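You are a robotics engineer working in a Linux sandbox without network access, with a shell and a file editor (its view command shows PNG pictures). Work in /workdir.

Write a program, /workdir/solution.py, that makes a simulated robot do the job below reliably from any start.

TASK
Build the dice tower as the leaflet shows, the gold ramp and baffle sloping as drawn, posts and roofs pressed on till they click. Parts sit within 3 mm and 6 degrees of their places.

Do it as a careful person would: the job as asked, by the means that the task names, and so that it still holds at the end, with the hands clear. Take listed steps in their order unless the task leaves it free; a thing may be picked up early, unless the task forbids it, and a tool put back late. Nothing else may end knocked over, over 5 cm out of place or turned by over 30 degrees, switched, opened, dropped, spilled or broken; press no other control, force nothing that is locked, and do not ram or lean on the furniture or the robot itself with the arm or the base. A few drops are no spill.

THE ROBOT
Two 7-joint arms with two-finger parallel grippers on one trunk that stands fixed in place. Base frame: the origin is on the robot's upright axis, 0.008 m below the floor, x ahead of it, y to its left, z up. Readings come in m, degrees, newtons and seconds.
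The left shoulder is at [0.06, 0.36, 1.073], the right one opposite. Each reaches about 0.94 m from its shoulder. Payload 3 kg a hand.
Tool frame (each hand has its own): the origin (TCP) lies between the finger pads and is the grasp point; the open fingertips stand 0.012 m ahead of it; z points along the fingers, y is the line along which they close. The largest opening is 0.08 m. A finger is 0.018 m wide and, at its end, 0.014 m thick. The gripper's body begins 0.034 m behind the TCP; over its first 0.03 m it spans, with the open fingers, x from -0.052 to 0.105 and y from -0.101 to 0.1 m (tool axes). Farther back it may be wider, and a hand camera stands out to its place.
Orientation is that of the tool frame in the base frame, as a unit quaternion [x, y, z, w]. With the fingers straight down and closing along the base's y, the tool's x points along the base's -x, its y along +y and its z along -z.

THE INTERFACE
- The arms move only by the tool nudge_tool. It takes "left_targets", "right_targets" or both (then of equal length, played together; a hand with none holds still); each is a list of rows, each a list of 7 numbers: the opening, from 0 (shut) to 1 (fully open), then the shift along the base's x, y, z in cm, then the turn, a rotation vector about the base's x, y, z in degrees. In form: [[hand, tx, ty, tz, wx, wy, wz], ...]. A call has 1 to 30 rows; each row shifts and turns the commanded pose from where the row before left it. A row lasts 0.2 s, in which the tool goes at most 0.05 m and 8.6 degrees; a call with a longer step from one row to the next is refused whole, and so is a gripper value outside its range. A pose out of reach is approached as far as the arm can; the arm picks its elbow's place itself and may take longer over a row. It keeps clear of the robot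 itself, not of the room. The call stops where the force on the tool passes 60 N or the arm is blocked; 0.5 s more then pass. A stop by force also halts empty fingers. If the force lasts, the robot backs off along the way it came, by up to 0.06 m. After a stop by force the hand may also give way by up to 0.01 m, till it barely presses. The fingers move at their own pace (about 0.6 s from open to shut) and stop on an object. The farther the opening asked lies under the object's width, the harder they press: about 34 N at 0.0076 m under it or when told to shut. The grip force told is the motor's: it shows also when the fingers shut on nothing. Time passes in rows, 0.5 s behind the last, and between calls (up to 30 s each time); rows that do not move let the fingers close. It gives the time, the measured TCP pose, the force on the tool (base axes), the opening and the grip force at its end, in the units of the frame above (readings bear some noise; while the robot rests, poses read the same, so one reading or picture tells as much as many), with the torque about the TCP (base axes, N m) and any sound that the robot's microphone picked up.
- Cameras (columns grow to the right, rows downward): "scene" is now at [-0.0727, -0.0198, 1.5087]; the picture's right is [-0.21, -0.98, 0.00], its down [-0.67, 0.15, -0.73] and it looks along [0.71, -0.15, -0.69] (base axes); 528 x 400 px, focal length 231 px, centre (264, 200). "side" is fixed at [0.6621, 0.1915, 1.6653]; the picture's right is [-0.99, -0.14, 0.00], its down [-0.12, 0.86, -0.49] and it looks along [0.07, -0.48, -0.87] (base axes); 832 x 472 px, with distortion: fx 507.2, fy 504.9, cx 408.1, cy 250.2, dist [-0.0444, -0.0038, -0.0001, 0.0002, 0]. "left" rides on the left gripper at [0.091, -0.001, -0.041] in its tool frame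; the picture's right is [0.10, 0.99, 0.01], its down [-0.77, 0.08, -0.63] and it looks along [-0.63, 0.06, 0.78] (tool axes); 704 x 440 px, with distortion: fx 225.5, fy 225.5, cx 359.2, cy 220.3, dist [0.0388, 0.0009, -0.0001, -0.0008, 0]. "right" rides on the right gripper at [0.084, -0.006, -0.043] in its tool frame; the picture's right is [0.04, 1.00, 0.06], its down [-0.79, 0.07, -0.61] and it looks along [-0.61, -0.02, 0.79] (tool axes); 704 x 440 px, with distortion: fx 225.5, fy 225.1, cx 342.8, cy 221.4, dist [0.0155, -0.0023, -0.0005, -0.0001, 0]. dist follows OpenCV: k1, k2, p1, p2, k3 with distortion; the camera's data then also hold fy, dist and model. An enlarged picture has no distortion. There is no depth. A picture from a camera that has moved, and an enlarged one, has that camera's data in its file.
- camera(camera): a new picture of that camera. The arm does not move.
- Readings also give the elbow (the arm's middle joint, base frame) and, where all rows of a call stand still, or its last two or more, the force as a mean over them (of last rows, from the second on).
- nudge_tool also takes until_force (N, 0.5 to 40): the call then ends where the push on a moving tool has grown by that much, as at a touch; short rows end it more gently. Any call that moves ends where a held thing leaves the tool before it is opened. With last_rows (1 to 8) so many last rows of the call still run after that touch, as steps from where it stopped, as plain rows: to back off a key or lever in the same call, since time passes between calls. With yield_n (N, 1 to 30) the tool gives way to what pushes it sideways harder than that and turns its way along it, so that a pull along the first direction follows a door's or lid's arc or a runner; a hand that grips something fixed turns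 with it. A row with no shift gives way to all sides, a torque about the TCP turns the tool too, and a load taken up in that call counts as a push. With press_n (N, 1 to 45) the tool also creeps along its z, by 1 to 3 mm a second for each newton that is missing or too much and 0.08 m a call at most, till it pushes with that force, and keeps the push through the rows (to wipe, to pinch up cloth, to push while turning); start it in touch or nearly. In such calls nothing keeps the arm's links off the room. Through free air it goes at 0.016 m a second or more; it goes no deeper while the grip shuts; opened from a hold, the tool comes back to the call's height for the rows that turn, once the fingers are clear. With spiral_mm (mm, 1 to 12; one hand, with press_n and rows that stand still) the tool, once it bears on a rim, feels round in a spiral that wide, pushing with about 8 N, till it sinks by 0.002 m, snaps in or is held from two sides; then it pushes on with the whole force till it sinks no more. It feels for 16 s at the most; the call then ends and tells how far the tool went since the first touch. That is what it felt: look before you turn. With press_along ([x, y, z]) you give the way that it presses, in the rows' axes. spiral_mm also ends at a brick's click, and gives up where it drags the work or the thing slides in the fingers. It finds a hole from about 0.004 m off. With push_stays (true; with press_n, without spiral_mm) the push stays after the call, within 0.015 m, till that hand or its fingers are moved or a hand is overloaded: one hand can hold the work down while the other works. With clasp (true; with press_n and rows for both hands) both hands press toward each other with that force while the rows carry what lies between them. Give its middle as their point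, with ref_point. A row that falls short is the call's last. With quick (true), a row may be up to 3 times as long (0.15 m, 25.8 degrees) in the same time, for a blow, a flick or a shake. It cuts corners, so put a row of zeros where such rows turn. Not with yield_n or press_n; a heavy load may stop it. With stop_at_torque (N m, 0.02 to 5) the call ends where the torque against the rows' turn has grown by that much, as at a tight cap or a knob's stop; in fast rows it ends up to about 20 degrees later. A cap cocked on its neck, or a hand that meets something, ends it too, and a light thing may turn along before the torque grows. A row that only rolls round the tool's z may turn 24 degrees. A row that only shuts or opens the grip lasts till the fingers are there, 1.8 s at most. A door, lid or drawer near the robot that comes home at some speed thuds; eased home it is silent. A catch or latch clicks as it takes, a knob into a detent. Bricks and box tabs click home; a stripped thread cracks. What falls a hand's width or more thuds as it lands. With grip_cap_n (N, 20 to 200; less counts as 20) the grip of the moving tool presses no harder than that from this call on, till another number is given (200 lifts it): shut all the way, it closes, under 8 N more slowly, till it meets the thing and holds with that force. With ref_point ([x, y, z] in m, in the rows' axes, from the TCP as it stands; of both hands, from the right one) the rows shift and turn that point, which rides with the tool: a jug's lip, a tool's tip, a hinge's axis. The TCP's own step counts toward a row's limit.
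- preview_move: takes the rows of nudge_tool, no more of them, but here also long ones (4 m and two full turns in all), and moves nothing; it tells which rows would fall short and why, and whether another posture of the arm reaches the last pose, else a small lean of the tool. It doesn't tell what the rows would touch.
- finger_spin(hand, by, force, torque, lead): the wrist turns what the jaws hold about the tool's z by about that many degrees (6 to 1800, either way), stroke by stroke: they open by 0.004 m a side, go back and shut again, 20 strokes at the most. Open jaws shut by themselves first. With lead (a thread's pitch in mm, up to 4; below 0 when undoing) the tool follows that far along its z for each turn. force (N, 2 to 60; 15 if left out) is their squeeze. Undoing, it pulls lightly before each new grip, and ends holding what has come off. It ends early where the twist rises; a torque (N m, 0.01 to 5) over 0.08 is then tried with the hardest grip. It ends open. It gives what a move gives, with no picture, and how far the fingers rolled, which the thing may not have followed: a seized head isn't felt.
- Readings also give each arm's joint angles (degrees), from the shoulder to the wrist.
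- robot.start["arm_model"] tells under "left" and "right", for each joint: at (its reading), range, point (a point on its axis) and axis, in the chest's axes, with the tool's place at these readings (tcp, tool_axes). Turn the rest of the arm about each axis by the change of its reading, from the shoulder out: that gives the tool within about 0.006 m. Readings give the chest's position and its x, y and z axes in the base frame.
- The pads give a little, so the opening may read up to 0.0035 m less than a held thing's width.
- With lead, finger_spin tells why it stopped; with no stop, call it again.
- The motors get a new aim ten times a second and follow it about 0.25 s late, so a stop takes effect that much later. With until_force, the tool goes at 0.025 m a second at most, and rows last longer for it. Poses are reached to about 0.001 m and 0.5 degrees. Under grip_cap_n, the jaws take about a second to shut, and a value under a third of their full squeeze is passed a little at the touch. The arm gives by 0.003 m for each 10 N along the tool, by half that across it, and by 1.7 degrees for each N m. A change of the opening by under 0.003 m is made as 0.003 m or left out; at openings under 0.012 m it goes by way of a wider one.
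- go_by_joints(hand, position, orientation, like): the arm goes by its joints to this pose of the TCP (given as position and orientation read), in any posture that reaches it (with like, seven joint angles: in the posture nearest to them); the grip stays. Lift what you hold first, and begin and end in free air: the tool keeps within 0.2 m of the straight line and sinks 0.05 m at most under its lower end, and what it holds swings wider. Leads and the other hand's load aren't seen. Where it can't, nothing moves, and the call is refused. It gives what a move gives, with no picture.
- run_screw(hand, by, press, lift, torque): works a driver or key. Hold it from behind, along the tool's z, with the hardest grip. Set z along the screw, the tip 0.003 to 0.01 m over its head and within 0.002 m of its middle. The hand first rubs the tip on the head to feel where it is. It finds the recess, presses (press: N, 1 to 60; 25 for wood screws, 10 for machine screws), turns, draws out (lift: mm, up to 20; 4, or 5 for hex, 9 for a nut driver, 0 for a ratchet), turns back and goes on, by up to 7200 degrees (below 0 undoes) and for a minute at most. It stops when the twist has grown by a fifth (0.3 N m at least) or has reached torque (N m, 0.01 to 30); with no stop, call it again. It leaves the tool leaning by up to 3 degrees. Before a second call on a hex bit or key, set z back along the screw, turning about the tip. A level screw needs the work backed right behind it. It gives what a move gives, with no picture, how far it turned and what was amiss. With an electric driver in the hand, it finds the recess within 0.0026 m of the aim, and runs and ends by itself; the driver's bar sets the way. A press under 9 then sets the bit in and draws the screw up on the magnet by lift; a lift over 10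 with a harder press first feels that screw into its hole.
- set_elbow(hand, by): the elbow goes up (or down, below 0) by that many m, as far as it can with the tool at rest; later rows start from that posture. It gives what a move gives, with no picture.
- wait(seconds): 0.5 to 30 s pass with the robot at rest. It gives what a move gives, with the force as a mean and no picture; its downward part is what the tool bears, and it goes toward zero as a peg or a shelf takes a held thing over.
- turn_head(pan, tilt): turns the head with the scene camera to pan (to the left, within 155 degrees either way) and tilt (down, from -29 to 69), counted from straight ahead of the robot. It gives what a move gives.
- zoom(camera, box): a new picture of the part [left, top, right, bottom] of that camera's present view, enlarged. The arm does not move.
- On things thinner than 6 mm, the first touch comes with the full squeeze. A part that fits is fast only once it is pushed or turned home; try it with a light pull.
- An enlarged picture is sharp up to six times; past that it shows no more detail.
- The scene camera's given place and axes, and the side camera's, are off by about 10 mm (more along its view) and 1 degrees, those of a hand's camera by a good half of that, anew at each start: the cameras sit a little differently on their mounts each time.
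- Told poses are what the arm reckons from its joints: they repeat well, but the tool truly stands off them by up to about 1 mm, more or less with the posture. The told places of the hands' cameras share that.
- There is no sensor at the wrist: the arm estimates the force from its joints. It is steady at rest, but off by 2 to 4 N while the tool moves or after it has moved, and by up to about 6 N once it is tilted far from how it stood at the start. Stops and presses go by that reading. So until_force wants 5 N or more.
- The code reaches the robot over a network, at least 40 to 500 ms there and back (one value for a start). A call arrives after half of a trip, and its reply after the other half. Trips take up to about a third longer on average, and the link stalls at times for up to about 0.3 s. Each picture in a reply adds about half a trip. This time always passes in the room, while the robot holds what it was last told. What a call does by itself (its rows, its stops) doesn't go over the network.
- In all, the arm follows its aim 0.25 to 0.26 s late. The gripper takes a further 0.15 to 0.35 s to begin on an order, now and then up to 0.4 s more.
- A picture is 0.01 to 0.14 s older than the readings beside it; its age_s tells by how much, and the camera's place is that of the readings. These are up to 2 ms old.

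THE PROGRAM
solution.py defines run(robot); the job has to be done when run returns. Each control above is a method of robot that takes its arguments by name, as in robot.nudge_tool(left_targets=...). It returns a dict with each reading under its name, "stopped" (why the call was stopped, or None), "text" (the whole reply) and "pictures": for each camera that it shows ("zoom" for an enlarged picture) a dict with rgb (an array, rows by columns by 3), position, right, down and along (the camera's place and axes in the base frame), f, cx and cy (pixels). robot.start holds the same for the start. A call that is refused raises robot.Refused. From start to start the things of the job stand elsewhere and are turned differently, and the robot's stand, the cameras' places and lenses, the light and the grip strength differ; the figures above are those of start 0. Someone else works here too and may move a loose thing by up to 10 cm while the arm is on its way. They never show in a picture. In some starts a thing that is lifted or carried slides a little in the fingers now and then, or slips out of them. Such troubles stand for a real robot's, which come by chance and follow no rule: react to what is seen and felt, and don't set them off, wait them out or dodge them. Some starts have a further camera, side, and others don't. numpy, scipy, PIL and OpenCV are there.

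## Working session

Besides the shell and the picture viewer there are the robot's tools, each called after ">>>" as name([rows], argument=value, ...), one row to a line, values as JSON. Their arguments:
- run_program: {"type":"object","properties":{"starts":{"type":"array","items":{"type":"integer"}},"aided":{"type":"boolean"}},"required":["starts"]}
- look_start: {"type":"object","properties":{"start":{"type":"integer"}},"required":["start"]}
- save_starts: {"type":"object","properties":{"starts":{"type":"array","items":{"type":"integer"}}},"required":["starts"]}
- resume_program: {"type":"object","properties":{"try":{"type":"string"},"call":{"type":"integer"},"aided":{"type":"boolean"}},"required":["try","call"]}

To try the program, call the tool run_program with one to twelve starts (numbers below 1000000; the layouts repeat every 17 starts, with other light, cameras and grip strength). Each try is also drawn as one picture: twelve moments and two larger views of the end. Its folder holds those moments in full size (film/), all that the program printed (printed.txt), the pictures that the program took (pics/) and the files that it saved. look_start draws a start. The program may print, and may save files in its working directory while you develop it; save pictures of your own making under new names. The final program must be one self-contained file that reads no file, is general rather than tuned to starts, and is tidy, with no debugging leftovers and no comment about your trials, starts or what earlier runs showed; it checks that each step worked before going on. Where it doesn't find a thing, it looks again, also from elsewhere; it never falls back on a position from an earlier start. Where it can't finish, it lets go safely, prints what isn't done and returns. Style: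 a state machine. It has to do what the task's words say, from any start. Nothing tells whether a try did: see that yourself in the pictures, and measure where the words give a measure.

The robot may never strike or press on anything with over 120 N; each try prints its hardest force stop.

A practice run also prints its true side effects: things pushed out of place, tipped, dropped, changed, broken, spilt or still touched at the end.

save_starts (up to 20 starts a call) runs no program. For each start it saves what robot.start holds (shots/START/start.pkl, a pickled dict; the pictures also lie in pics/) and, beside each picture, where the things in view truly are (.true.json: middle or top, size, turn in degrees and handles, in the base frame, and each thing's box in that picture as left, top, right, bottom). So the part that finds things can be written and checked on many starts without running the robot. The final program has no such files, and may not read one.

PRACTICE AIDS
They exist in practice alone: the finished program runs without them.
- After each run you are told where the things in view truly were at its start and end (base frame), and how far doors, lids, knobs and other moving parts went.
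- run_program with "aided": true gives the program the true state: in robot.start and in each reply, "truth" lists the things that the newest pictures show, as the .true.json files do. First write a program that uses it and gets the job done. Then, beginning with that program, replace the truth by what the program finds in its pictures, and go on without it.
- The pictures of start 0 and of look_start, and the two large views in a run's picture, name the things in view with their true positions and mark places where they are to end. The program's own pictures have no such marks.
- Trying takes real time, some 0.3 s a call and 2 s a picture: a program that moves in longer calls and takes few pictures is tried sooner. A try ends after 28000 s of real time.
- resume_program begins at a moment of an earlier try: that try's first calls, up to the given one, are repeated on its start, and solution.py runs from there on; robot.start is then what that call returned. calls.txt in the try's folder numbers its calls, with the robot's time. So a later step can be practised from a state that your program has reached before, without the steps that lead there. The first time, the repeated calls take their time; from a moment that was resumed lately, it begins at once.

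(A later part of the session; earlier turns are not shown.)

View /workdir/v/a.png

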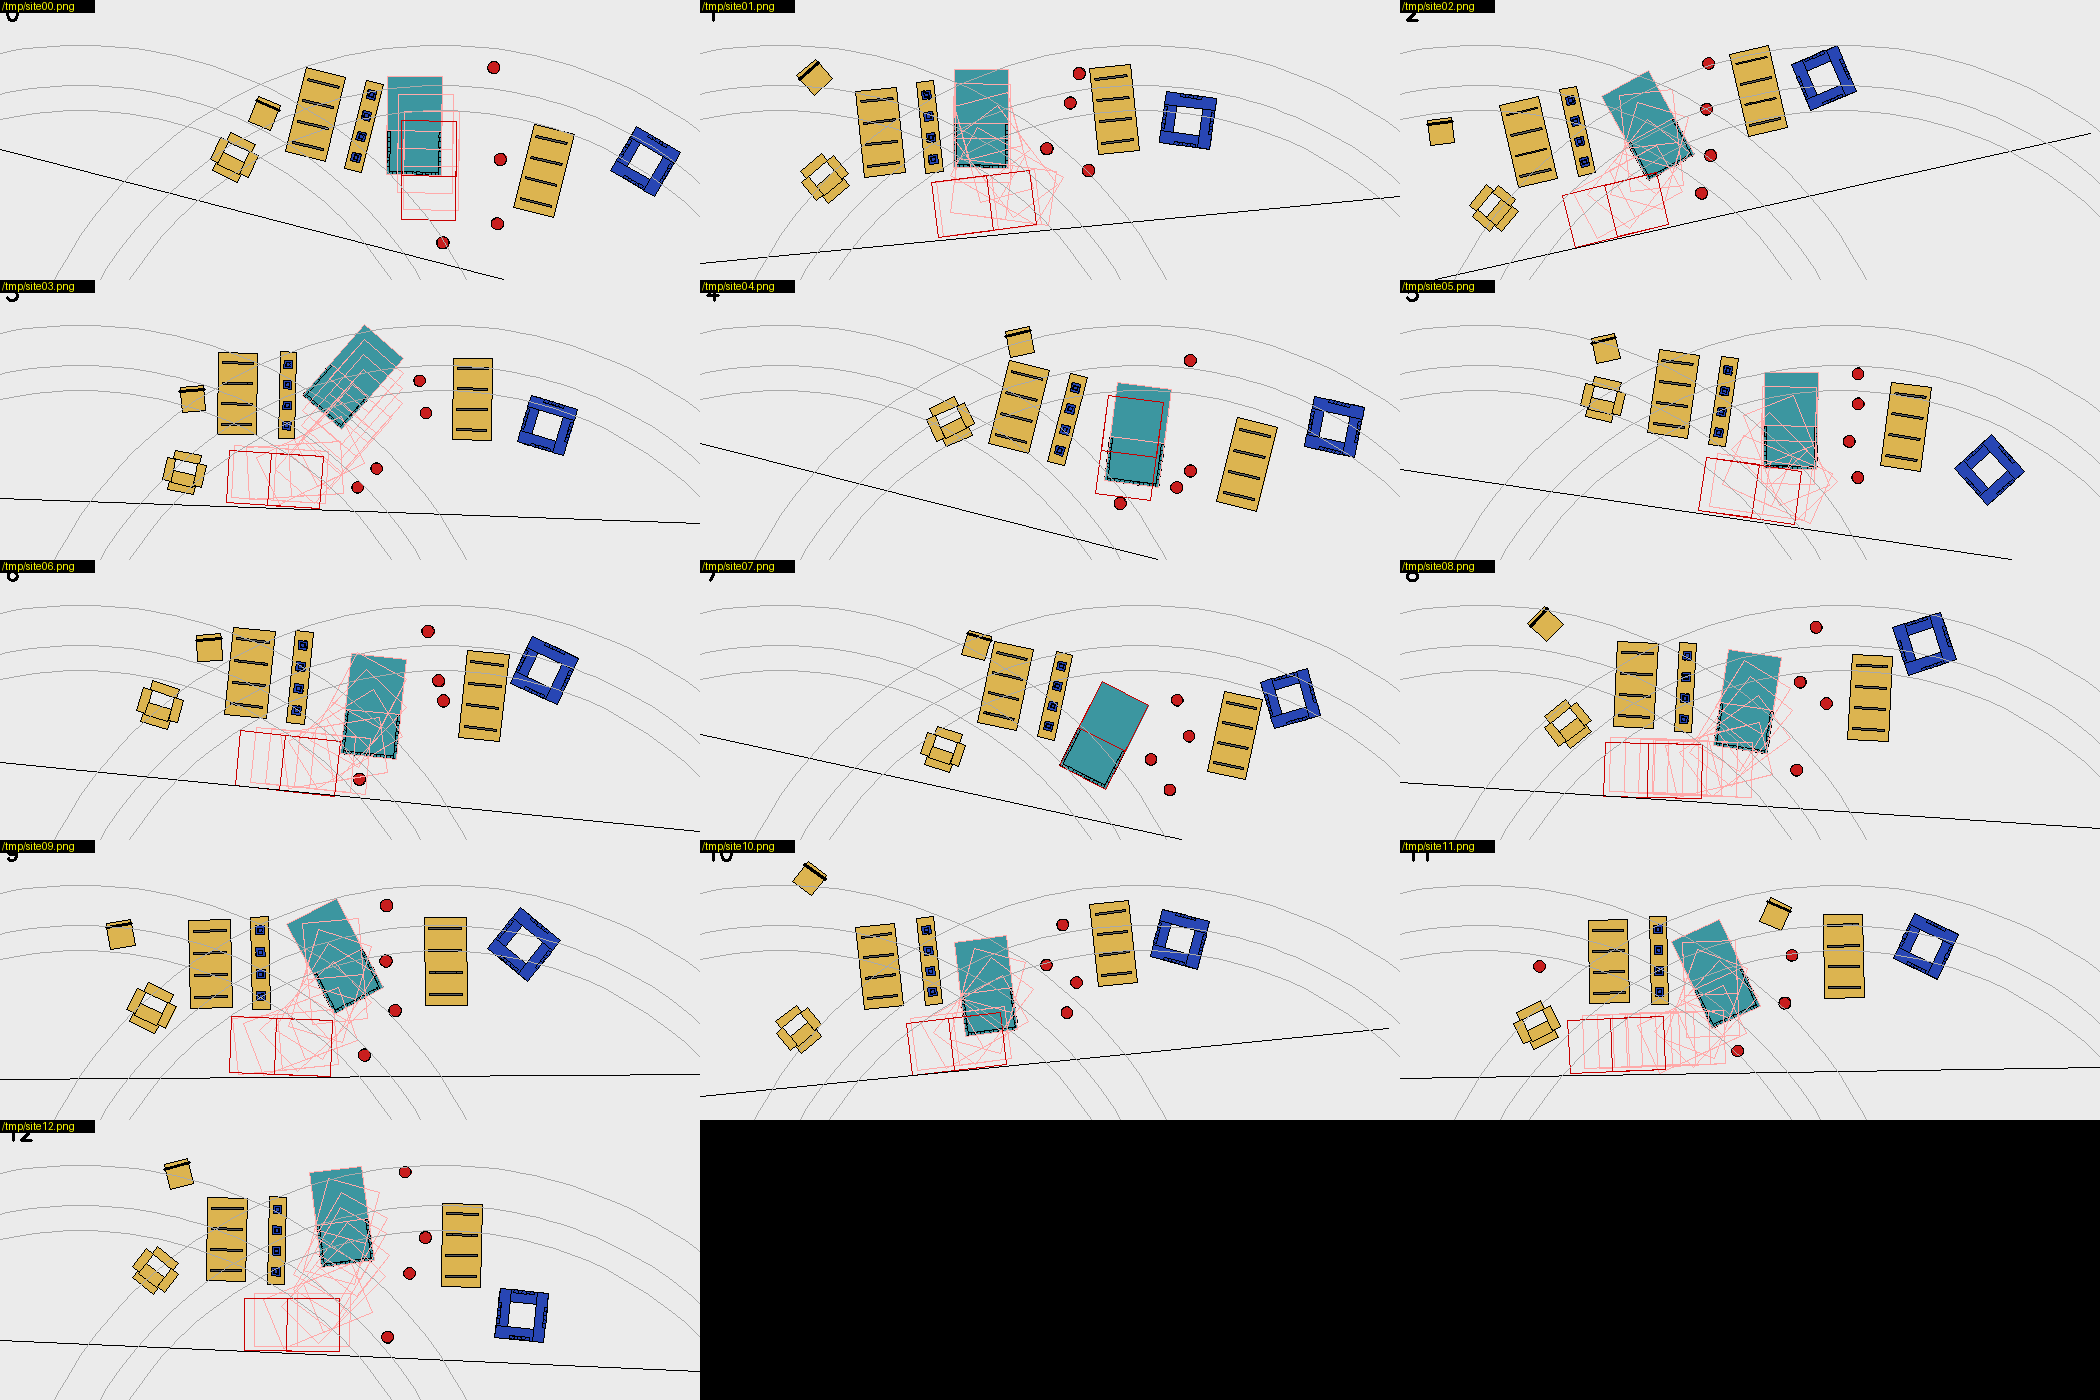

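```bash
cd /workdir && wc -l src/* dev/*.py && cat dev/build.sh && cat src/10_geometry.py src/20_kit.py
```

```text
   194 src/10_geometry.py
   136 src/20_kit.py
   240 src/30_vision.py
   176 src/40_arm.py
   104 src/50_table.py
   334 src/60_scout.py
   272 src/70_planner.py
    28 dev/ba.py
    42 dev/exp10.py
    29 dev/exp_reach.py
    18 dev/fix_tables.py
    54 dev/hooks.py
    59 dev/lib0.py
    46 dev/lib1.py
    17 dev/lib2.py
    14 dev/m2.py
    39 dev/m3.py
    13 dev/m4.py
    25 dev/m5.py
    50 dev/m6.py
    35 dev/m_court.py
    17 dev/maps.py
    64 dev/meas.py
    55 dev/off.py
     7 dev/run_survey.py
    12 dev/s1.py
    13 dev/t_site.py
    39 dev/tools.py
  2132 total
#!/bin/bash
# usage: build.sh runfile  (dev build)   |  build.sh final
cd /workdir
export OMP_NUM_THREADS=1 OPENBLAS_NUM_THREADS=1
if [ "$1" = final ]; then cat src/[0-9]*.py > /tmp/sol.py; else cat src/[0-9]*.py dev/hooks.py "$@" > /tmp/sol.py; fi
mkdir -p /tmp/t && cd /tmp/t && python3 -c "
import time; t=time.time()
exec(open('/tmp/sol.py').read()); Kit(.96); print('import ok', round(time.time()-t,1))" && cp /tmp/sol.py /workdir/solution.py
import copy
import functools
import itertools
from dataclasses import dataclass

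import cv2
import numpy as np
from scipy import ndimage
from scipy.spatial import ConvexHull
from scipy.spatial.transform import Rotation

# Lengths are in millimetres and angles in degrees. A pose is a 4 x 4 matrix.


# ---------------------------------------------------------------- geometry

def shift(x=0.0, y=0.0, z=0.0):
    pose = np.eye(4)
    pose[:3, 3] = x, y, z
    return pose


def turn(x=0.0, y=0.0, z=0.0):
    """The pose that turns by this rotation vector."""
    pose = np.eye(4)
    pose[:3, :3] = cv2.Rodrigues(np.radians([float(x), float(y), float(z)]))[0]
    return pose


def moved(values):
    """The pose of three shifts and a rotation vector."""
    return shift(*values[:3]) @ turn(*values[3:6])


def inverse(pose):
    return np.linalg.inv(pose)


def frame_of(origin, x, y):
    pose = np.zeros(np.shape(origin)[:-1] + (4, 4))
    pose[..., :3, :] = np.stack([x, y, np.cross(x, y), origin], -1)
    pose[..., 3, 3] = 1
    return pose


def carry(pose, points):
    """The points as a pose carries them, or as each of a stack of poses does."""
    offset = pose[:3, 3] if pose.ndim == 2 else pose[..., None, :3, 3]
    return np.asarray(points, float) @ np.swapaxes(pose[..., :3, :3], -1, -2) + offset


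def place_of(pose):
    return pose[:3, 3].copy()


def yaw_of(pose):
    return float(np.degrees(np.arctan2(pose[1, 0], pose[0, 0])))


def tilt_of(pose):
    return float(np.degrees(np.arccos(np.clip(pose[2, 2], -1, 1))))


def turn_between(a, b):
    """The rotation vector, in base axes, that takes pose a to pose b."""
    return Rotation.from_matrix(b[:3, :3] @ a[:3, :3].T).as_rotvec(degrees=True)


def length(vectors):
    return np.linalg.norm(vectors, axis=-1)


def dot(a, b):
    return (a * b).sum(-1)


def unit(vectors):
    return vectors / np.maximum(length(vectors), 1e-12)[..., None]


def wrap(angle, period=360.0):
    return (angle + period / 2) % period - period / 2


def box(x0, x1, y0, y1, z0, z1):
    return np.array(list(itertools.product((x0, x1), (y0, y1), (z0, z1))), float)


def ring(radius, z, x=0.0, y=0.0, sides=24):
    angles = np.arange(sides) * 2 * np.pi / sides
    return np.c_[x + radius * np.cos(angles), y + radius * np.sin(angles), np.full(sides, z)]


def prism(profile, y0, y1):
    return np.array([(x, y, z) for x, z in profile for y in (y0, y1)], float)


def hull(*corners):
    return np.vstack(corners)


def four_ways(solids):
    return [carry(turn(z=90 * k), solid) for k in range(4) for solid in solids]


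def outline(corners, closed=True):
    corners = np.asarray(corners, float)
    return list(zip(corners, np.roll(corners, -1, axis=0)))[:None if closed else -1]


def rectangle(x0, x1, y0, y1):
    return np.array([(x0, y0, 0), (x1, y0, 0), (x1, y1, 0), (x0, y1, 0)], float)


def span(reach, step):
    return np.arange(-(reach // step), reach // step + 1) * float(step)


def grid(*axes):
    return np.stack(np.meshgrid(*axes, indexing='ij'), -1).reshape(-1, len(axes)).astype(float)


def surface(solids, spacing):
    """Points all over the faces of convex solids."""
    points = []
    for solid in solids:
        for a, b, c in solid[ConvexHull(solid).simplices]:
            steps = np.linspace(0, 1, 2 + int(2 * max(length(b - a), length(c - a)) / spacing))
            shares = grid(steps, steps)
            points.append(a + shares[shares.sum(1) < 1.001] @ [b - a, c - a])
    points = np.vstack(points)
    return np.vstack([points[np.unique(np.round(points / spacing), axis=0, return_index=True)[1]], *solids])


class Shape:
    """A union of convex solids, with points along the edges that a camera can see."""

    def __init__(self, solids, marks=(), scale=1.0, spacing=1.5):
        self.solids = [np.asarray(solid, float) * scale for solid in solids]
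        self.corners = np.vstack(self.solids)
        self.middle = (self.corners.min(0) + self.corners.max(0)) / 2
        self.radius = length(self.corners - self.middle).max()
        meshes = [ConvexHull(solid) for solid in self.solids]
        self.planes = [np.unique(mesh.equations.round(6), axis=0) for mesh in meshes]
        rows = []
        for mesh in meshes:
            for face, neighbours in enumerate(mesh.neighbors):
                for corner, other in enumerate(neighbours):
                    one, two = mesh.equations[face, :3], mesh.equations[other, :3]
                    if other > face and one @ two < 0.9999:
                        a, b = mesh.points[np.delete(mesh.simplices[face], corner)]
                        rows += self._along(a, b, one, two, spacing)
        rows = np.array(rows)
        filled = self._filled_around(rows[:, 0], rows[:, 1], rows[:, 2])
        smooth = (rows[:, 2] * rows[:, 3]).sum(1) > 0.94
        real = np.where(smooth, filled < 0.56, (abs(filled - 0.5) > 0.04) & (filled < 0.9))
        rows, smooth, filled = rows[real], smooth[real], filled[real]
        drawn = [row for a, b in marks
                 for row in self._along(a * scale, b * scale, np.zeros(3), np.zeros(3), spacing)]
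        rows = np.concatenate([rows, np.reshape(drawn, (-1, 4, 3))])
        self.points, self.tangents, self.face_a, self.face_b = rows.transpose(1, 0, 2)
        self.smooth = np.r_[smooth, np.zeros(len(drawn), bool)]
        self.hollow = np.r_[filled > 0.56, np.zeros(len(drawn), bool)]
        self.drawn = np.arange(len(rows)) >= len(smooth)

    @staticmethod
    def _along(a, b, face_a, face_b, spacing):
        count = max(1, int(round(length(b - a) / spacing)))
        return [(a + (b - a) * (k + 0.5) / count, unit(b - a), face_a, face_b) for k in range(count)]

    def _filled_around(self, points, tangents, normals):
        """The share of a small circle round each edge point that lies in the shape."""
        angles = (np.arange(36) + 0.5)[:, None, None] * np.pi / 18
        circle = points + 0.1 * (np.cos(angles) * normals + np.sin(angles) * np.cross(tangents, normals))
        return (self.distance(circle.reshape(-1, 3)) < 0).reshape(36, -1).mean(0)

    def distance(self, points):
        """How far each point is outside the shape at least; below zero inside."""
        return np.min([(points @ planes[:, :3].T + planes[:, 3]).max(1) for planes in self.planes], axis=0)

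    def hides(self, points, eye, grow):
        """Which points the shape, grown by so much, hides from the eye."""
        hidden = np.zeros(len(points), bool)
        rays = unit(points - eye)
        reach = length(points - eye)
        near = np.flatnonzero(length(np.cross(rays, self.middle - eye)) < self.radius + 2 * abs(grow))
        for planes in self.planes if len(near) else ():
            rate = rays[near] @ planes[:, :3].T
            rate[abs(rate) < 1e-9] = 1e-9
            meet = (grow - planes[:, 3] - planes[:, :3] @ eye) / rate
            enter = np.where(rate < 0, meet, 0).max(1)
            leave = np.where(rate > 0, meet, np.inf).min(1)
            hidden[near] |= (enter < leave) & (enter < reach[near] - 0.2)
        return hidden


# ----------------------------------------------------------------- the kit

DOWN = turn(y=180)
PAD_MIDDLE = 3.0
PLINTH = 16.0
CORNER = 38.0
SLOTS = (-66.0, -22.0, 22.0, 66.0)
SLOT_FLOOR = 4.0


@dataclass(eq=False)
class Grip:
    """The tool's pose in a part's frame, the width there, and how much less this grip is liked."""
    pose: np.ndarray
    width: float
    cost: float

    @property
    def opening(self):
        return max(self.width + 9, 15.0)


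class Kind:
    """A sort of part.

    Its turns leave it looking the same, its rests are how it can lie, and its
    tops are level places by which a fingertip can draw it over the table.
    """

    def __init__(self, name, colour, scale, solids, marks=(), turns=1, holds=(), tips=(), pale=(), tops=(), stands=True):
        self.name, self.colour, self.stands = name, colour, stands
        self.tops = [(np.multiply(point, scale), cost) for point, cost in tops]
        self.shape = Shape([*solids, *pale], marks, scale)
        self.painted = Shape(solids, (), scale) if pale else self.shape
        self.turns = [turn(z=360 * k / turns) for k in range(turns)]
        self.grips = [
            Grip(shift(*np.multiply(point, scale)) @ turn(z=heading) @ turn(y=-lean) @ DOWN @ shift(z=-PAD_MIDDLE),
                 width * scale, cost)
            for point, headings, leans, width, cost in holds for heading in headings for lean in leans]
        self.tools = np.array([[twist @ grip.pose for twist in self.turns] for grip in self.grips])
        self.rests = [shift(z=-carry(tip, self.shape.corners)[:, 2].min()) @ tip for tip in (np.eye(4), *tips)]


@dataclass(eq=False)
class Seat:
    """A part's place in the courtyard's frame.

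    Ledges are the heights over that place at which a badly aimed part lands.
    From as high as slide the part is guided, and gets home by itself.
    """
    kind: Kind
    pose: np.ndarray
    ledges: tuple
    slide: float
    clicks: bool


class Kit:
    """The parts at the size that this kit has, and the leaflet's steps."""

    def __init__(self, scale):
        self.scale = scale
        self.courtyard = self._courtyard()
        self.ramp, self.baffle = self._ramp(), self._baffle()
        self.post, self.crown, self.roof = self._post(), self._crown(), self._roof()
        self.gate, self.plain, self.window = map(self._wall, ('gate wall', 'plain wall', 'window wall'))
        self.post_rack = Kind('post rack', 'warm', scale, [box(-93, 93, -18, 18, 0, 15)], turns=2)
        self.wall_rack = Kind('wall rack', 'warm', scale, [box(-88, 88, -42, 42, 0, 15)], turns=2)
        sides = range(4)
        self.steps = [
            self._seats(self.ramp, (0, 0, -3), [0], [3]),
            self._seats(self.post, (CORNER, CORNER, -10), sides, [10], clicks=True),
            self._seats(self.gate, (-CORNER, 0, 0), [0], [119, 105], slide=90),
            self._seats(self.plain, (-CORNER, 0, 0), [1, 2, 3], [119, 105], slide=90),
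            self._seats(self.baffle, (0, 0, 50), [0], [69, 55], slide=8),
            self._seats(self.window, (-CORNER, 0, 54), sides, [65, 51], slide=36),
            self._seats(self.crown, (0, 0, 105), [0], [14]),
            self._seats(self.roof, (CORNER, CORNER, 110), sides, [9], clicks=True)]

    def _seats(self, kind, place, sides, ledges, slide=0, clicks=False):
        return [Seat(kind, turn(z=90 * side) @ shift(*np.multiply(place, self.scale)),
                     tuple(np.multiply(ledges, self.scale)), slide * self.scale, clicks) for side in sides]

    def _courtyard(self):
        """Its origin is the tower's middle on the plinth, with the lawn toward -x."""
        solids = [box(-56, 56, -56, 56, -14, 0), box(-146, -56, -56, 56, -14, -10), box(-146, -140, -56, 56, -14, 10)]
        solids += [box(-146, -140, y, y + 12, 10, 14) for y in range(-56, 45, 20)]
        for y in (-56, 50):
            solids.append(box(-146, -58, y, y + 6, -14, 10))
            solids += [box(x, x + 12, y, y + 6, 10, 14) for x in range(-130, -69, 20)]
        hollows = [rectangle(-27.5, 27.5, -25.5, 25.5)] + four_ways([rectangle(28.7, 47.3, 28.7, 47.3)])
        holds = [((x, y, 4), (0, 180), (-15, 0, 15), 6, cost) for x, cost in ((-72, 0), (-114, 2)) for y in (-53, 53)]
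        holds.append(((-143, 0, 4), (90, 270), (-15, 0, 15), 6, 4))
        return Kind('courtyard', 'green', self.scale, solids, sum(map(outline, hollows), []), holds=holds)

    def _ramp(self):
        wedge = prism([(-27, 0), (-27, 4.5), (17, 32), (27, 32), (27, 0)], -25, 25)
        holds = [((x, 0, z), (0, 180), span(48, 8), 50, cost)
                 for x, z, cost in ((12, 18, 0), (17, 28, 1.5), (0, 17, 2), (-10, 15, 6))]
        tops = [((22, 0, 32), 0), ((20, -17, 32), 5), ((20, 17, 32), 5)]
        return Kind('ramp', 'warm', self.scale, [wedge], holds=holds, tops=tops)

    def _baffle(self):
        solids = [box(-43, -24, -28.2, 28.2, 0, 4), box(24, 43, -28.2, 28.2, 0, 4),
                  box(-24, 24, 24, 43, 0, 4), box(-24, 24, -43, -24, 0, 4),
                  prism([(-27, 0), (-27, 30), (-20, 30), (-1, 5), (-1, 0)], -24, 24)]
        holds = [((-13, 0, z), (0, 180), span(40, 5), 48, cost) for z, cost in ((17, 0), (23, 1))]
        return Kind('baffle', 'warm', self.scale, solids, holds=holds, tops=[((34, 0, 4), 0), ((-23.5, 0, 30), 2)])

    def _post(self):
        solids = four_ways([hull(box(2.45, 9, 2.45, 9, 10, 111), box(4.3, 9, 4.3, 9, 115, 115))])
        solids += [box(-9, 9, -9, 9, 0.7, 10), box(-4.7, 4.7, -4.7, 4.7, 0, 115),
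                   hull(ring(4, 115), ring(4, 126), ring(2.6, 129))]
        return Kind('post', 'blue', self.scale, solids, turns=4, holds=[((0, 0, 102), (0,), span(50, 5), 18, 0)])

    def _wall(self, name):
        top = hull(box(-2, 2, -33, 33, 40, 47), box(-1, 1, -31.5, 31.5, 50, 50))
        bays = [(-33, -21), (21, 33)] if name == 'gate wall' else [(-33, 33)]
        solids = [top] + [hull(box(-2, 2, a, b, 3, 40), box(-1, 1, max(a, -31.5), min(b, 31.5), 0, 0)) for a, b in bays]
        holds = [((0, 0, 48), (90,), span(20, 10), 4, 0), ((0, 0, 47), (0,), span(50, 5), 66, 1)]
        return Kind(name, 'warm', self.scale, solids, turns=2, holds=holds, stands=False)

    def _crown(self):
        side = [box(27, 52, -52, 52, 0, 5), box(46, 52, -22, 22, 5, 14)]
        side += [box(46, 52, y, y + 10, 14, 19) for y in (-22, -5, 12)]
        holes = sum(map(outline, four_ways([ring(4.7, 5, CORNER, CORNER)])), [])
        return Kind('crown', 'blue', self.scale, four_ways(side), holes, turns=4,
                    holds=[((49, 0, 17), (90, 270), span(20, 10), 6, 0)],
                    tops=[(point, 0) for point in four_ways([(33, 0, 5)])])

    def _roof(self):
        solids = [hull(ring(12.55, 16), ring(6, 26.6)), hull(ring(6, 26.6), ring(0.8, 40))]
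        return Kind('roof', 'red', self.scale, solids, turns=24, holds=[((0, 0, 15), (0,), span(36, 12), 24.5, 0)],
                    pale=[hull(ring(12.1, 0), ring(12.1, 16))])
```

```bash
cd /workdir && cat src/30_vision.py src/40_arm.py
```

```text
# ------------------------------------------------------------------ vision

SLANTS = 12
# For each colour: its hue, how far the hue may be off, and its least saturation.
COLOURS = {'red': (2, 16, 0.45), 'warm': (42, 28, 0.2), 'green': (135, 45, 0.2), 'blue': (222, 28, 0.25)}


class View:
    """An enlarged picture, with the camera's pose and the (shape, pose) pairs that ride before it."""

    def __init__(self, picture, pose, blockers=(), white=1.0):
        self.pose, self.blockers, self.white = pose, list(blockers), white
        self.focal = float(picture['f'])
        self.centre = np.array([picture['cx'], picture['cy']]) - 0.5
        self.image = cv2.GaussianBlur(np.asarray(picture['rgb'], np.float32), (0, 0), 0.9)
        self.size = np.array(self.image.shape[1::-1])
        dx = cv2.Sobel(self.image, cv2.CV_32F, 1, 0) / 8
        dy = cv2.Sobel(self.image, cv2.CV_32F, 0, 1) / 8
        steepness = np.sqrt((dx * dx + dy * dy).sum(2))
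        unclipped = self.image.max(2) < 250
        self.faintest = max(1.5, 3.0 * float(np.median(steepness[unclipped]))) if unclipped.any() else 1.5
        self.gaps = self._gaps_to_edges(dx, dy)

    def _gaps_to_edges(self, dx, dy):
        """For each slant, the distance in quarter pixels to the nearest edge of about that slant."""
        edges = cv2.Canny((dx * 64).astype(np.int16), (dy * 64).astype(np.int16),
                          50 * self.faintest, 100 * self.faintest, L2gradient=True) > 0
        across = 0.5 * np.arctan2(2 * (dx * dy).sum(2), (dx * dx - dy * dy).sum(2)) * SLANTS / np.pi
        gaps = []
        for slant in range(SLANTS):
            alike = edges & (abs(wrap(across - slant, SLANTS)) < 1)
            gap = cv2.distanceTransform((~alike).astype(np.uint8), cv2.DIST_L2, 3)
            gaps.append((np.minimum(gap, 63) * 4).astype(np.uint8))
        return np.array(gaps)

    @property
    def eye(self):
        return place_of(self.pose)

    def flatten(self, points):
        """Pixels of points that are given in the camera's frame."""
        return self.centre + self.focal * points[..., :2] / np.maximum(points[..., 2:], 1.0)

    def project(self, points):
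        return self.flatten(carry(inverse(self.pose), points))

    def shows(self, pixels, margin=3):
        return ((pixels >= margin) & (pixels <= self.size - 1 - margin)).all(-1)

    def on_level(self, pixels, z):
        """Where the rays through these pixels meet the level z."""
        flat = (np.asarray(pixels, float) - self.centre) / self.focal
        rays = np.concatenate([flat, np.ones_like(flat[..., :1])], -1) @ self.pose[:3, :3].T
        return self.eye + rays * (z - self.eye[2]) / np.minimum(rays[..., 2:], -1e-3)

    def sample(self, pixels, image=None):
        grid = np.asarray(pixels, np.float32).reshape(len(pixels), -1, 2)
        image = self.image if image is None else image
        values = cv2.remap(image, grid, None, cv2.INTER_LINEAR, borderMode=cv2.BORDER_REPLICATE)
        return values.reshape(np.shape(pixels)[:-1] + image.shape[2:])

    def coloured(self, colour):
        middle, width, least = COLOURS[colour]
        hue, saturation, value = cv2.split(cv2.cvtColor(self.image / np.float32(self.white), cv2.COLOR_RGB2HSV))
        mask = (abs(wrap(hue - middle)) < width) & (saturation > least) & (value > 20)
        return cv2.morphologyEx(mask.astype(np.uint8), cv2.MORPH_OPEN, np.ones((3, 3))) > 0

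    def stencil(self, colour):
        """This view with nothing but the outlines of a colour in it."""
        cx, cy = self.centre + 0.5
        picture = {'f': self.focal, 'cx': cx, 'cy': cy, 'rgb': 100 * np.dstack([self.coloured(colour)] * 3)}
        return View(picture, self.pose, self.blockers)

    def covered(self, pairs, grow=0):
        """The pixels that these (shape, pose) pairs cover, widened by so many."""
        mask = np.zeros(self.image.shape[:2], np.uint8)
        for shape, pose in pairs:
            for solid in shape.solids:
                seen = carry(inverse(self.pose) @ pose, solid)
                if seen[:, 2].min() > 10:
                    cv2.fillConvexPoly(mask, cv2.convexHull(self.flatten(seen).round().astype(np.int32)), 1)
        return cv2.dilate(mask, np.ones((2 * int(grow) + 1,) * 2)) > 0

    def per_mm(self, point):
        return self.focal / max(carry(inverse(self.pose), point)[2], 20.0)

    def closeness(self, to_camera, points, tangents, tolerance):
        """For a stack of poses, how well the edge points fall on edges, from 0 to 1."""
        pixels, normals = pixels_and_normals(self, to_camera, points, tangents)
        slant = np.round(np.arctan2(normals[..., 1], normals[..., 0]) * SLANTS / np.pi).astype(int) % SLANTS
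        cell = np.clip(pixels.round().astype(int), 0, self.size - 1)
        gap = self.gaps[slant, cell[..., 1], cell[..., 0]] / 4
        return (np.maximum(1 - gap / tolerance, 0) * self.shows(pixels)).mean(-1)

    def edges_near(self, pixels, normals, reach):
        """The offset along each normal to the likeliest edge, and whether there is one."""
        steps = np.arange(-np.ceil(reach) - 2, np.ceil(reach) + 2.5)
        line = pixels[:, None] + steps[:, None] * normals[:, None]
        aside = normals[:, None, ::-1] * [-1.5, 1.5]
        profile = (self.sample(line - aside) + self.sample(line) + self.sample(line + aside)) / 3
        slope = length(profile[:, 2:] - profile[:, :-2]) / 2
        before, peak, after = slope[:, :-2], slope[:, 1:-1], slope[:, 2:]
        offsets = steps[2:-2] + 0.5 * (before - after) / np.minimum(before - 2 * peak + after, -1e-6)
        likely = (peak >= before) & (peak > after) & (peak > self.faintest) & (abs(offsets) <= reach)
        merit = np.where(likely, peak / (peak + 4 * self.faintest) * np.exp(-(offsets / reach) ** 2), 0)
        rows, best = np.arange(len(pixels)), merit.argmax(1)
        found = merit[rows, best] > 0
        return np.where(found, offsets[rows, best], 0), found


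def visible_edges(shape, pose, view, others=()):
    """The indices of the edge points that the view shows, with other (shape, pose) pairs about."""
    eye = carry(inverse(pose), view.eye)
    sight = unit(eye - shape.points)
    a, b = (sight * shape.face_a).sum(1), (sight * shape.face_b).sum(1)
    facing = np.where(shape.smooth, a * b < 0, np.maximum(a, b) > 0.05) | shape.drawn
    chosen = np.flatnonzero(facing & view.shows(view.project(carry(pose, shape.points))))
    chosen = chosen[~shape.hides(shape.points[chosen], eye, -0.1)]
    for other, other_pose in [*others, *view.blockers]:
        back = inverse(other_pose)
        chosen = chosen[~other.hides(carry(back @ pose, shape.points[chosen]), carry(back, view.eye), 0.4)]
    return chosen


def edges_of(pairs, view, others=(), most=700):
    """Points and tangents of the visible edges of several (shape, pose) pairs, in the base frame."""
    points, tangents = [], []
    for k, (shape, pose) in enumerate(pairs):
        chosen = visible_edges(shape, pose, view, [*pairs[:k], *pairs[k + 1:], *others])
        points.append(carry(pose, shape.points[chosen]))
        tangents.append(shape.tangents[chosen] @ pose[:3, :3].T)
    points, tangents = np.vstack(points), np.vstack(tangents)
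    some = np.linspace(0, len(points) - 1, min(len(points), most)).astype(int)
    return points[some], tangents[some]


def pixels_and_normals(view, to_camera, points, tangents):
    """Where edge points appear, and the edges' normals there; to_camera may be a stack of poses."""
    pixels = view.flatten(carry(to_camera, points))
    along = unit(view.flatten(carry(to_camera, points + 0.2 * tangents)) - pixels)
    return pixels, along[..., ::-1] * [-1, 1]


def adjust(sightings, spread, reaches):
    """Least squares on edges. A sighting is (view, points, tangents, to_camera(values)).

    The values start at zero and are held to it by their spread. Returns them,
    and for each sighting which of its points lie on an edge in the end.
    """
    spread = np.asarray(spread, float)
    free = np.flatnonzero(spread > 0)
    values = np.zeros(len(spread))
    for reach in reaches:
        slopes, errors, weights, matched = [], [], [], []
        for view, points, tangents, to_camera in sightings:
            now = to_camera(values)
            pixels, normals = pixels_and_normals(view, now, points, tangents)
            per_mm = view.focal / max(carry(now, points)[:, 2].mean(), 20.0)
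            span = max(2.0, reach * per_mm)
            offsets, found = view.edges_near(pixels, normals, span)
            moved = [view.flatten(carry(to_camera(values + 0.01 * np.eye(len(values))[k]), points)) for k in free]
            slopes.append(np.array([((m - pixels) * normals).sum(1) * 100 for m in moved]).T / span)
            errors.append(offsets / span)
            weights.append(found)
            matched.append(found & (abs(offsets) < max(1.2, 0.3 * per_mm)))
        slopes, errors, found = np.vstack(slopes), np.concatenate(errors), np.concatenate(weights)
        step = np.zeros(len(free))
        for width in (0.8, 0.5, 0.35, 0.3):
            weight = 4.0 * found / (1 + ((errors - slopes @ step) / width) ** 2) ** 2
            step = np.linalg.solve((slopes.T * weight) @ slopes + np.diag(spread[free] ** -2.0),
                                   (slopes.T * weight) @ errors - values[free] / spread[free] ** 2)
        values[free] += step
    return values, matched


def all_moved(change, pairs):
    return [(shape, change @ pose) for shape, pose in pairs]


def refit(pairs, views, others, frame, spread, reaches=(2.0, 1.4, 1.0, 0.6, 0.4)):
    """Fits a rigid group by small shifts and turns in a frame.

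    Returns the change of its poses and the share of its edges that was found.
    """
    def change(values):
        return frame @ moved(values) @ inverse(frame)

    sightings = [(view, *edges_of(pairs, view, others), lambda values, view=view: inverse(view.pose) @ change(values))
                 for view in views]
    sightings = [sighting for sighting in sightings if len(sighting[1]) >= 12]
    if not sightings:
        return np.eye(4), 0.0
    values, matched = adjust(sightings, spread, reaches)
    return change(values), float(np.concatenate(matched).mean())


def presence(pair, views, others):
    """The share of a thing's visible edges that the views show, give or take a little play."""
    return refit([pair], views, others, pair[1], (0.4, 0.4, 0.4, 0.6, 0.6, 0.3), (1.5, 1.0, 0.7))[1]


def least_presence(pairs, views, others):
    return min(presence(pair, views, [*pairs[:k], *pairs[k + 1:], *others]) for k, pair in enumerate(pairs))


def sweep(pairs, views, others, pivot, twists, shifts, tolerance, keep):
    """Tries a group at each twist about the pivot with each shift; returns the best distinct changes."""
    found, drawn_at = [], None
    for twist in twists:
        turned = shift(*pivot) @ twist @ shift(*-pivot)
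        if drawn_at is None or length(turn_between(drawn_at, turned)) > 17:
            drawn_at = turned
            seen = [(view, *edges_of(all_moved(turned, pairs), view, others, 120)) for view in views]
        stack = np.repeat([turned], len(shifts), 0)
        stack[:, :3, 3] += shifts
        scores = np.zeros(len(shifts))
        for view, points, tangents in seen:
            if len(points) >= 12:
                scores += view.closeness(inverse(view.pose) @ stack @ inverse(drawn_at), points, tangents,
                                         max(2.0, tolerance * view.per_mm(pivot)))
        found += [(scores[k], stack[k]) for k in np.argsort(-scores)[:12]]
    best = []
    probe = pivot + 25 * np.vstack([np.eye(3), -np.eye(3)])
    for _, change in sorted(found, key=lambda entry: -entry[0]):
        if all(length(carry(change, probe) - carry(other, probe)).max() > 2 * tolerance for other in best):
            best.append(change)
        if len(best) == keep:
            break
    return best


def fits(pairs, views, others, frame, spread, guesses, reaches=(3.0, 2.0, 1.4, 1.0, 0.6, 0.4)):
    """Refits a group from each guessed change; returns the changes with their shares of edges, the best first."""
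    results = []
    for guess in guesses:
        change, share = refit(all_moved(guess, pairs), views, others, guess @ frame, spread, reaches)
        results.append((change @ guess, share))
    return sorted(results, key=lambda result: -result[1])


# ---------------------------------------------------------------- the arms

UPPER_ARM, FOREARM, FOREARM_KINK = 326.6, 392.8, 12.1
WRIST_BACK, WRIST_ASIDE = 207.0, 88.0
FULLY_OPEN = 80.0
TOUCH_N = 8


def pad_solids():
    """A finger's pad with its crossed grooves; its face is at y = 0."""
    angles = np.radians(np.arange(0, 91, 15))
    arc = list(zip(4.35 + 4.4 * np.cos(angles), 7.1 + 4.4 * np.sin(angles)))
    half = [prism([(0, -6), (8.75, -6), (0, 11.5)] + arc, 1.5, 9.5),
            hull(box(0, 8.75, 1.5, 1.5, -6, 2.8), box(2.3, 8.75, 0, 0, -6, 0.5)),
            hull(prism([(0, 11.5), (8.75, 2.8), (0, 2.8)] + arc, 1.5, 1.5),
                 prism([(2.3, 11.5), (8.75, 5.1), (2.3, 5.1)] + arc, 0, 0))]
    return half + [solid * [-1, 1, 1] for solid in half]


PAD = Shape(pad_solids(), spacing=0.8)
LINK = Shape([hull(box(-9, 9, 7.5, 14, -6, -6), box(-10.5, 10.5, 17, 26, -22, -22)),
              box(-10.5, 10.5, 11, 26, -34, -22)], spacing=3)
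FINGER = Shape([hull(box(-9, 9, 0, 14, -6, 9), box(-6, 6, 0, 14, 12, 12))] + LINK.solids, spacing=3)
BODY = Shape([hull(box(-19, 19, -101, 101, -34, -34), box(-23, 23, -103, 103, -60, -60),
                   box(-30, 30, -104, 104, -155, -110)),
              box(-52, -22, -20, 20, -102, -62), box(75, 130, -26, 26, -82, -37),
              hull(box(28, 36, -8, 8, -120, -105), box(85, 92, -14, 14, -75, -60)),
              hull(ring(46, -110, sides=12), ring(46, -200, sides=12))], spacing=4)
BODY_SKIN = np.vstack([BODY.points, surface(BODY.solids, 6)])
ROUND_HINGE = ring(54, 0)[:, :2]
WRIST_SKIN = surface([hull(box(-48, 0, -52, 52, -82, 52), prism(ROUND_HINGE + [WRIST_ASIDE, 0], -56, 56))], 12)
FOREARM_SKIN = surface([hull(prism(ROUND_HINGE, -125, 125), box(-300, -300, -58, 58, -58, 58))], 14)


def fingers_at(tool, opening, shape=FINGER):
    return [(shape, tool @ turn(z=side) @ shift(y=opening / 2)) for side in (0, 180)]


@functools.lru_cache(maxsize=None)
def hand_skin(opening):
    skin = np.vstack([FINGER.points, surface(FINGER.solids, 4)])
    return np.vstack([BODY_SKIN] + [carry(pose, skin) for _, pose in fingers_at(np.eye(4), opening)])


def lowest_spot(attitude):
    """Where shut fingers in this attitude touch a level face, from the tool's origin."""
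    corners = np.vstack([carry(pose, PAD.corners) for _, pose in fingers_at(attitude, 0, PAD)])
    lowest = corners[:, 2].min()
    return np.r_[corners[corners[:, 2] < lowest + 0.5, :2].mean(0), lowest]


def camera_pose(picture):
    right = unit(np.asarray(picture['right'], float))
    return frame_of(1000 * np.asarray(picture['position']), right, unit(np.cross(picture['along'], right)))


class Trouble(Exception):
    """A step did not work out."""


class Arm:
    """One arm with its hand and camera. Moves are reckoned from the measured pose."""

    def __init__(self, robot, side):
        self.robot, self.side, self.reply = robot, side, robot.start
        self.outward = 1 if side == 'left' else -1
        self.shoulder = 1000 * np.add(robot.start['chest position'], robot.start['arm_model'][side]['point'][0])
        self.lens = robot.start['pictures'][side]
        self.mount = inverse(self.pose) @ camera_pose(self.lens)
        self.mount_error = np.eye(4)
        self.white = np.ones(3)
        self.opening = FULLY_OPEN
        self.clicked = False

    def reading(self, name):
        return np.asarray(self.reply[f'{self.side}_{name}'], float)

    @property
    def pose(self):
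        pose = shift(*1000 * self.reading('position'))
        pose[:3, :3] = Rotation.from_quat(self.reading('orientation')).as_matrix()
        return pose

    @property
    def width(self):
        return 1000 * float(self.reading('width'))

    def station(self, ahead, outward):
        """An upright hand at about the shoulder's height."""
        return shift(*self.shoulder + [ahead, outward * self.outward, -10]) @ DOWN

    def bearing(self, point):
        return float(np.degrees(np.arctan2(point[1] - self.shoulder[1], point[0] - self.shoulder[0])))

    def posture(self, tools):
        """With the elbow up: the wrist's and the forearm's frames, and how far the arm is stretched."""
        along = tools[..., :3, 2]
        flange = tools[..., :3, 3] - WRIST_BACK * along
        wrist = flange + WRIST_ASIDE * unit(self.shoulder - flange)
        for _ in range(2):
            out = wrist - self.shoulder
            stretch = length(out)
            bend = np.arccos(np.clip((FOREARM ** 2 + stretch ** 2 - UPPER_ARM ** 2) / (2 * FOREARM * stretch), -1, 1))
            slope = (np.arcsin(out[..., 2] / stretch) - bend - np.radians(FOREARM_KINK))[..., None]
            forearm = unit(out * [1, 1, 0]) * np.cos(slope) + [0, 0, 1] * np.sin(slope)
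            back = unit(along * dot(forearm, along)[..., None] - forearm)
            wrist = flange + WRIST_ASIDE * back
        hinge = np.cross(along, back)
        return frame_of(flange, back, hinge), frame_of(wrist, forearm, hinge), length(wrist - self.shoulder)

    def roll(self, tools, wrist):
        """The last joint's angle from the middle of its range."""
        back, aside = (dot(wrist[..., :3, k], tools[..., :3, 0]) for k in (0, 1))
        return wrap(45 * self.outward - np.degrees(np.arctan2(aside, back)))

    def strain(self, tools):
        """How awkward poses are for the arm; infinite where they are out of reach."""
        wrist, forearm, stretch = self.posture(tools)
        roll = self.roll(tools, wrist)
        lean = np.degrees(np.arccos(np.clip(-tools[..., 2, 2], -1, 1)))
        possible = ((300 < stretch) & (stretch < 715) & (abs(roll) < 155) & (lean < 62)
                    & (dot(forearm[..., :3, 0], tools[..., :3, 2]) < 0.97))
        effort = (np.maximum(stretch - 660, 0) / 40) ** 3 + (roll / 145) ** 8 + (lean / 20) ** 2
        return np.where(possible, effort, np.inf)

    def between(self, start, goal, step, degrees=7.5):
        """Poses from start to goal, turning the way round that the last joint allows."""
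        leans, yaws = [], []
        for pose in (start, goal):
            leans.append(unit(np.cross([0, 0, -1], pose[:3, 2])) * tilt_of(pose @ DOWN))
            yaws.append(yaw_of(turn(*-leans[-1]) @ pose @ DOWN))
        about = [self.roll(pose, self.posture(pose)[0]) + self.bearing(place_of(pose)) for pose in (start, goal)]
        spin = wrap(yaws[1] - yaws[0] - about[1] + about[0]) + about[1] - about[0]
        way, tip = place_of(goal) - place_of(start), leans[1] - leans[0]
        count = int(np.ceil(max(length(way) / step, (abs(spin) + length(tip)) / degrees, 1)))
        return [shift(*place_of(start) + share * way) @ turn(*leans[0] + share * tip) @ turn(z=yaws[0] + share * spin)
                @ DOWN for share in np.arange(1, count + 1) / count]

    def follow(self, poses, **options):
        """Moves through the poses, a row each. Returns whether it got through without a stop."""
        rows = [np.r_[self.opening / FULLY_OPEN, (place_of(b) - place_of(a)) / 10, turn_between(a, b)].tolist()
                for a, b in zip([self.pose] + poses, poses)]
        for first in range(0, len(rows), 30):
            self.reply = self.robot.nudge_tool(**{f'{self.side}_targets': rows[first:first + 30]}, **options)
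            heard = [line for line in self.reply['text'].splitlines() if line.startswith('heard')]
            self.clicked |= any('snap' in line or 'click' in line for line in heard)
            if self.reply['stopped']:
                return False
        return True

    def glide(self, goal, step=12, **options):
        return self.follow(self.between(self.pose, goal, step), **options)

    def rise(self, height, step=12, **options):
        return self.glide(shift(z=height) @ self.pose, step, **options)

    def set_fingers(self, opening):
        self.opening = min(opening, FULLY_OPEN)
        self.follow([self.pose] * 3)

    def look(self, points=None, margin=12.0):
        """An enlarged picture round these points, or the camera's whole view."""
        size = np.array(self.lens['rgb'].shape[1::-1], float) - 0.1
        middle, extent = size / 2, size
        if points is not None:
            seen = carry(inverse(self.pose @ self.mount @ self.mount_error), np.reshape(points, (-1, 3)))
            per_mm = self.lens['f'] / np.maximum(seen[:, 2:], 20)
            pixels = seen[:, :2] * per_mm + [self.lens['cx'], self.lens['cy']]
            low, high = (pixels - margin * per_mm).min(0).clip(0, size), (pixels + margin * per_mm).max(0).clip(0, size)
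            middle, extent = (low + high) / 2, size * np.clip(((high - low) / size).max(), 1 / 6, 1)
        corner = np.clip(middle - extent / 2, 0, size - extent)
        self.reply = {**self.reply, **self.robot.zoom(camera=self.side, box=np.r_[corner, corner + extent].tolist())}
        picture = self.reply['pictures']['zoom']
        return View(picture, camera_pose(picture) @ self.mount_error, fingers_at(self.pose, self.width), self.white)
```

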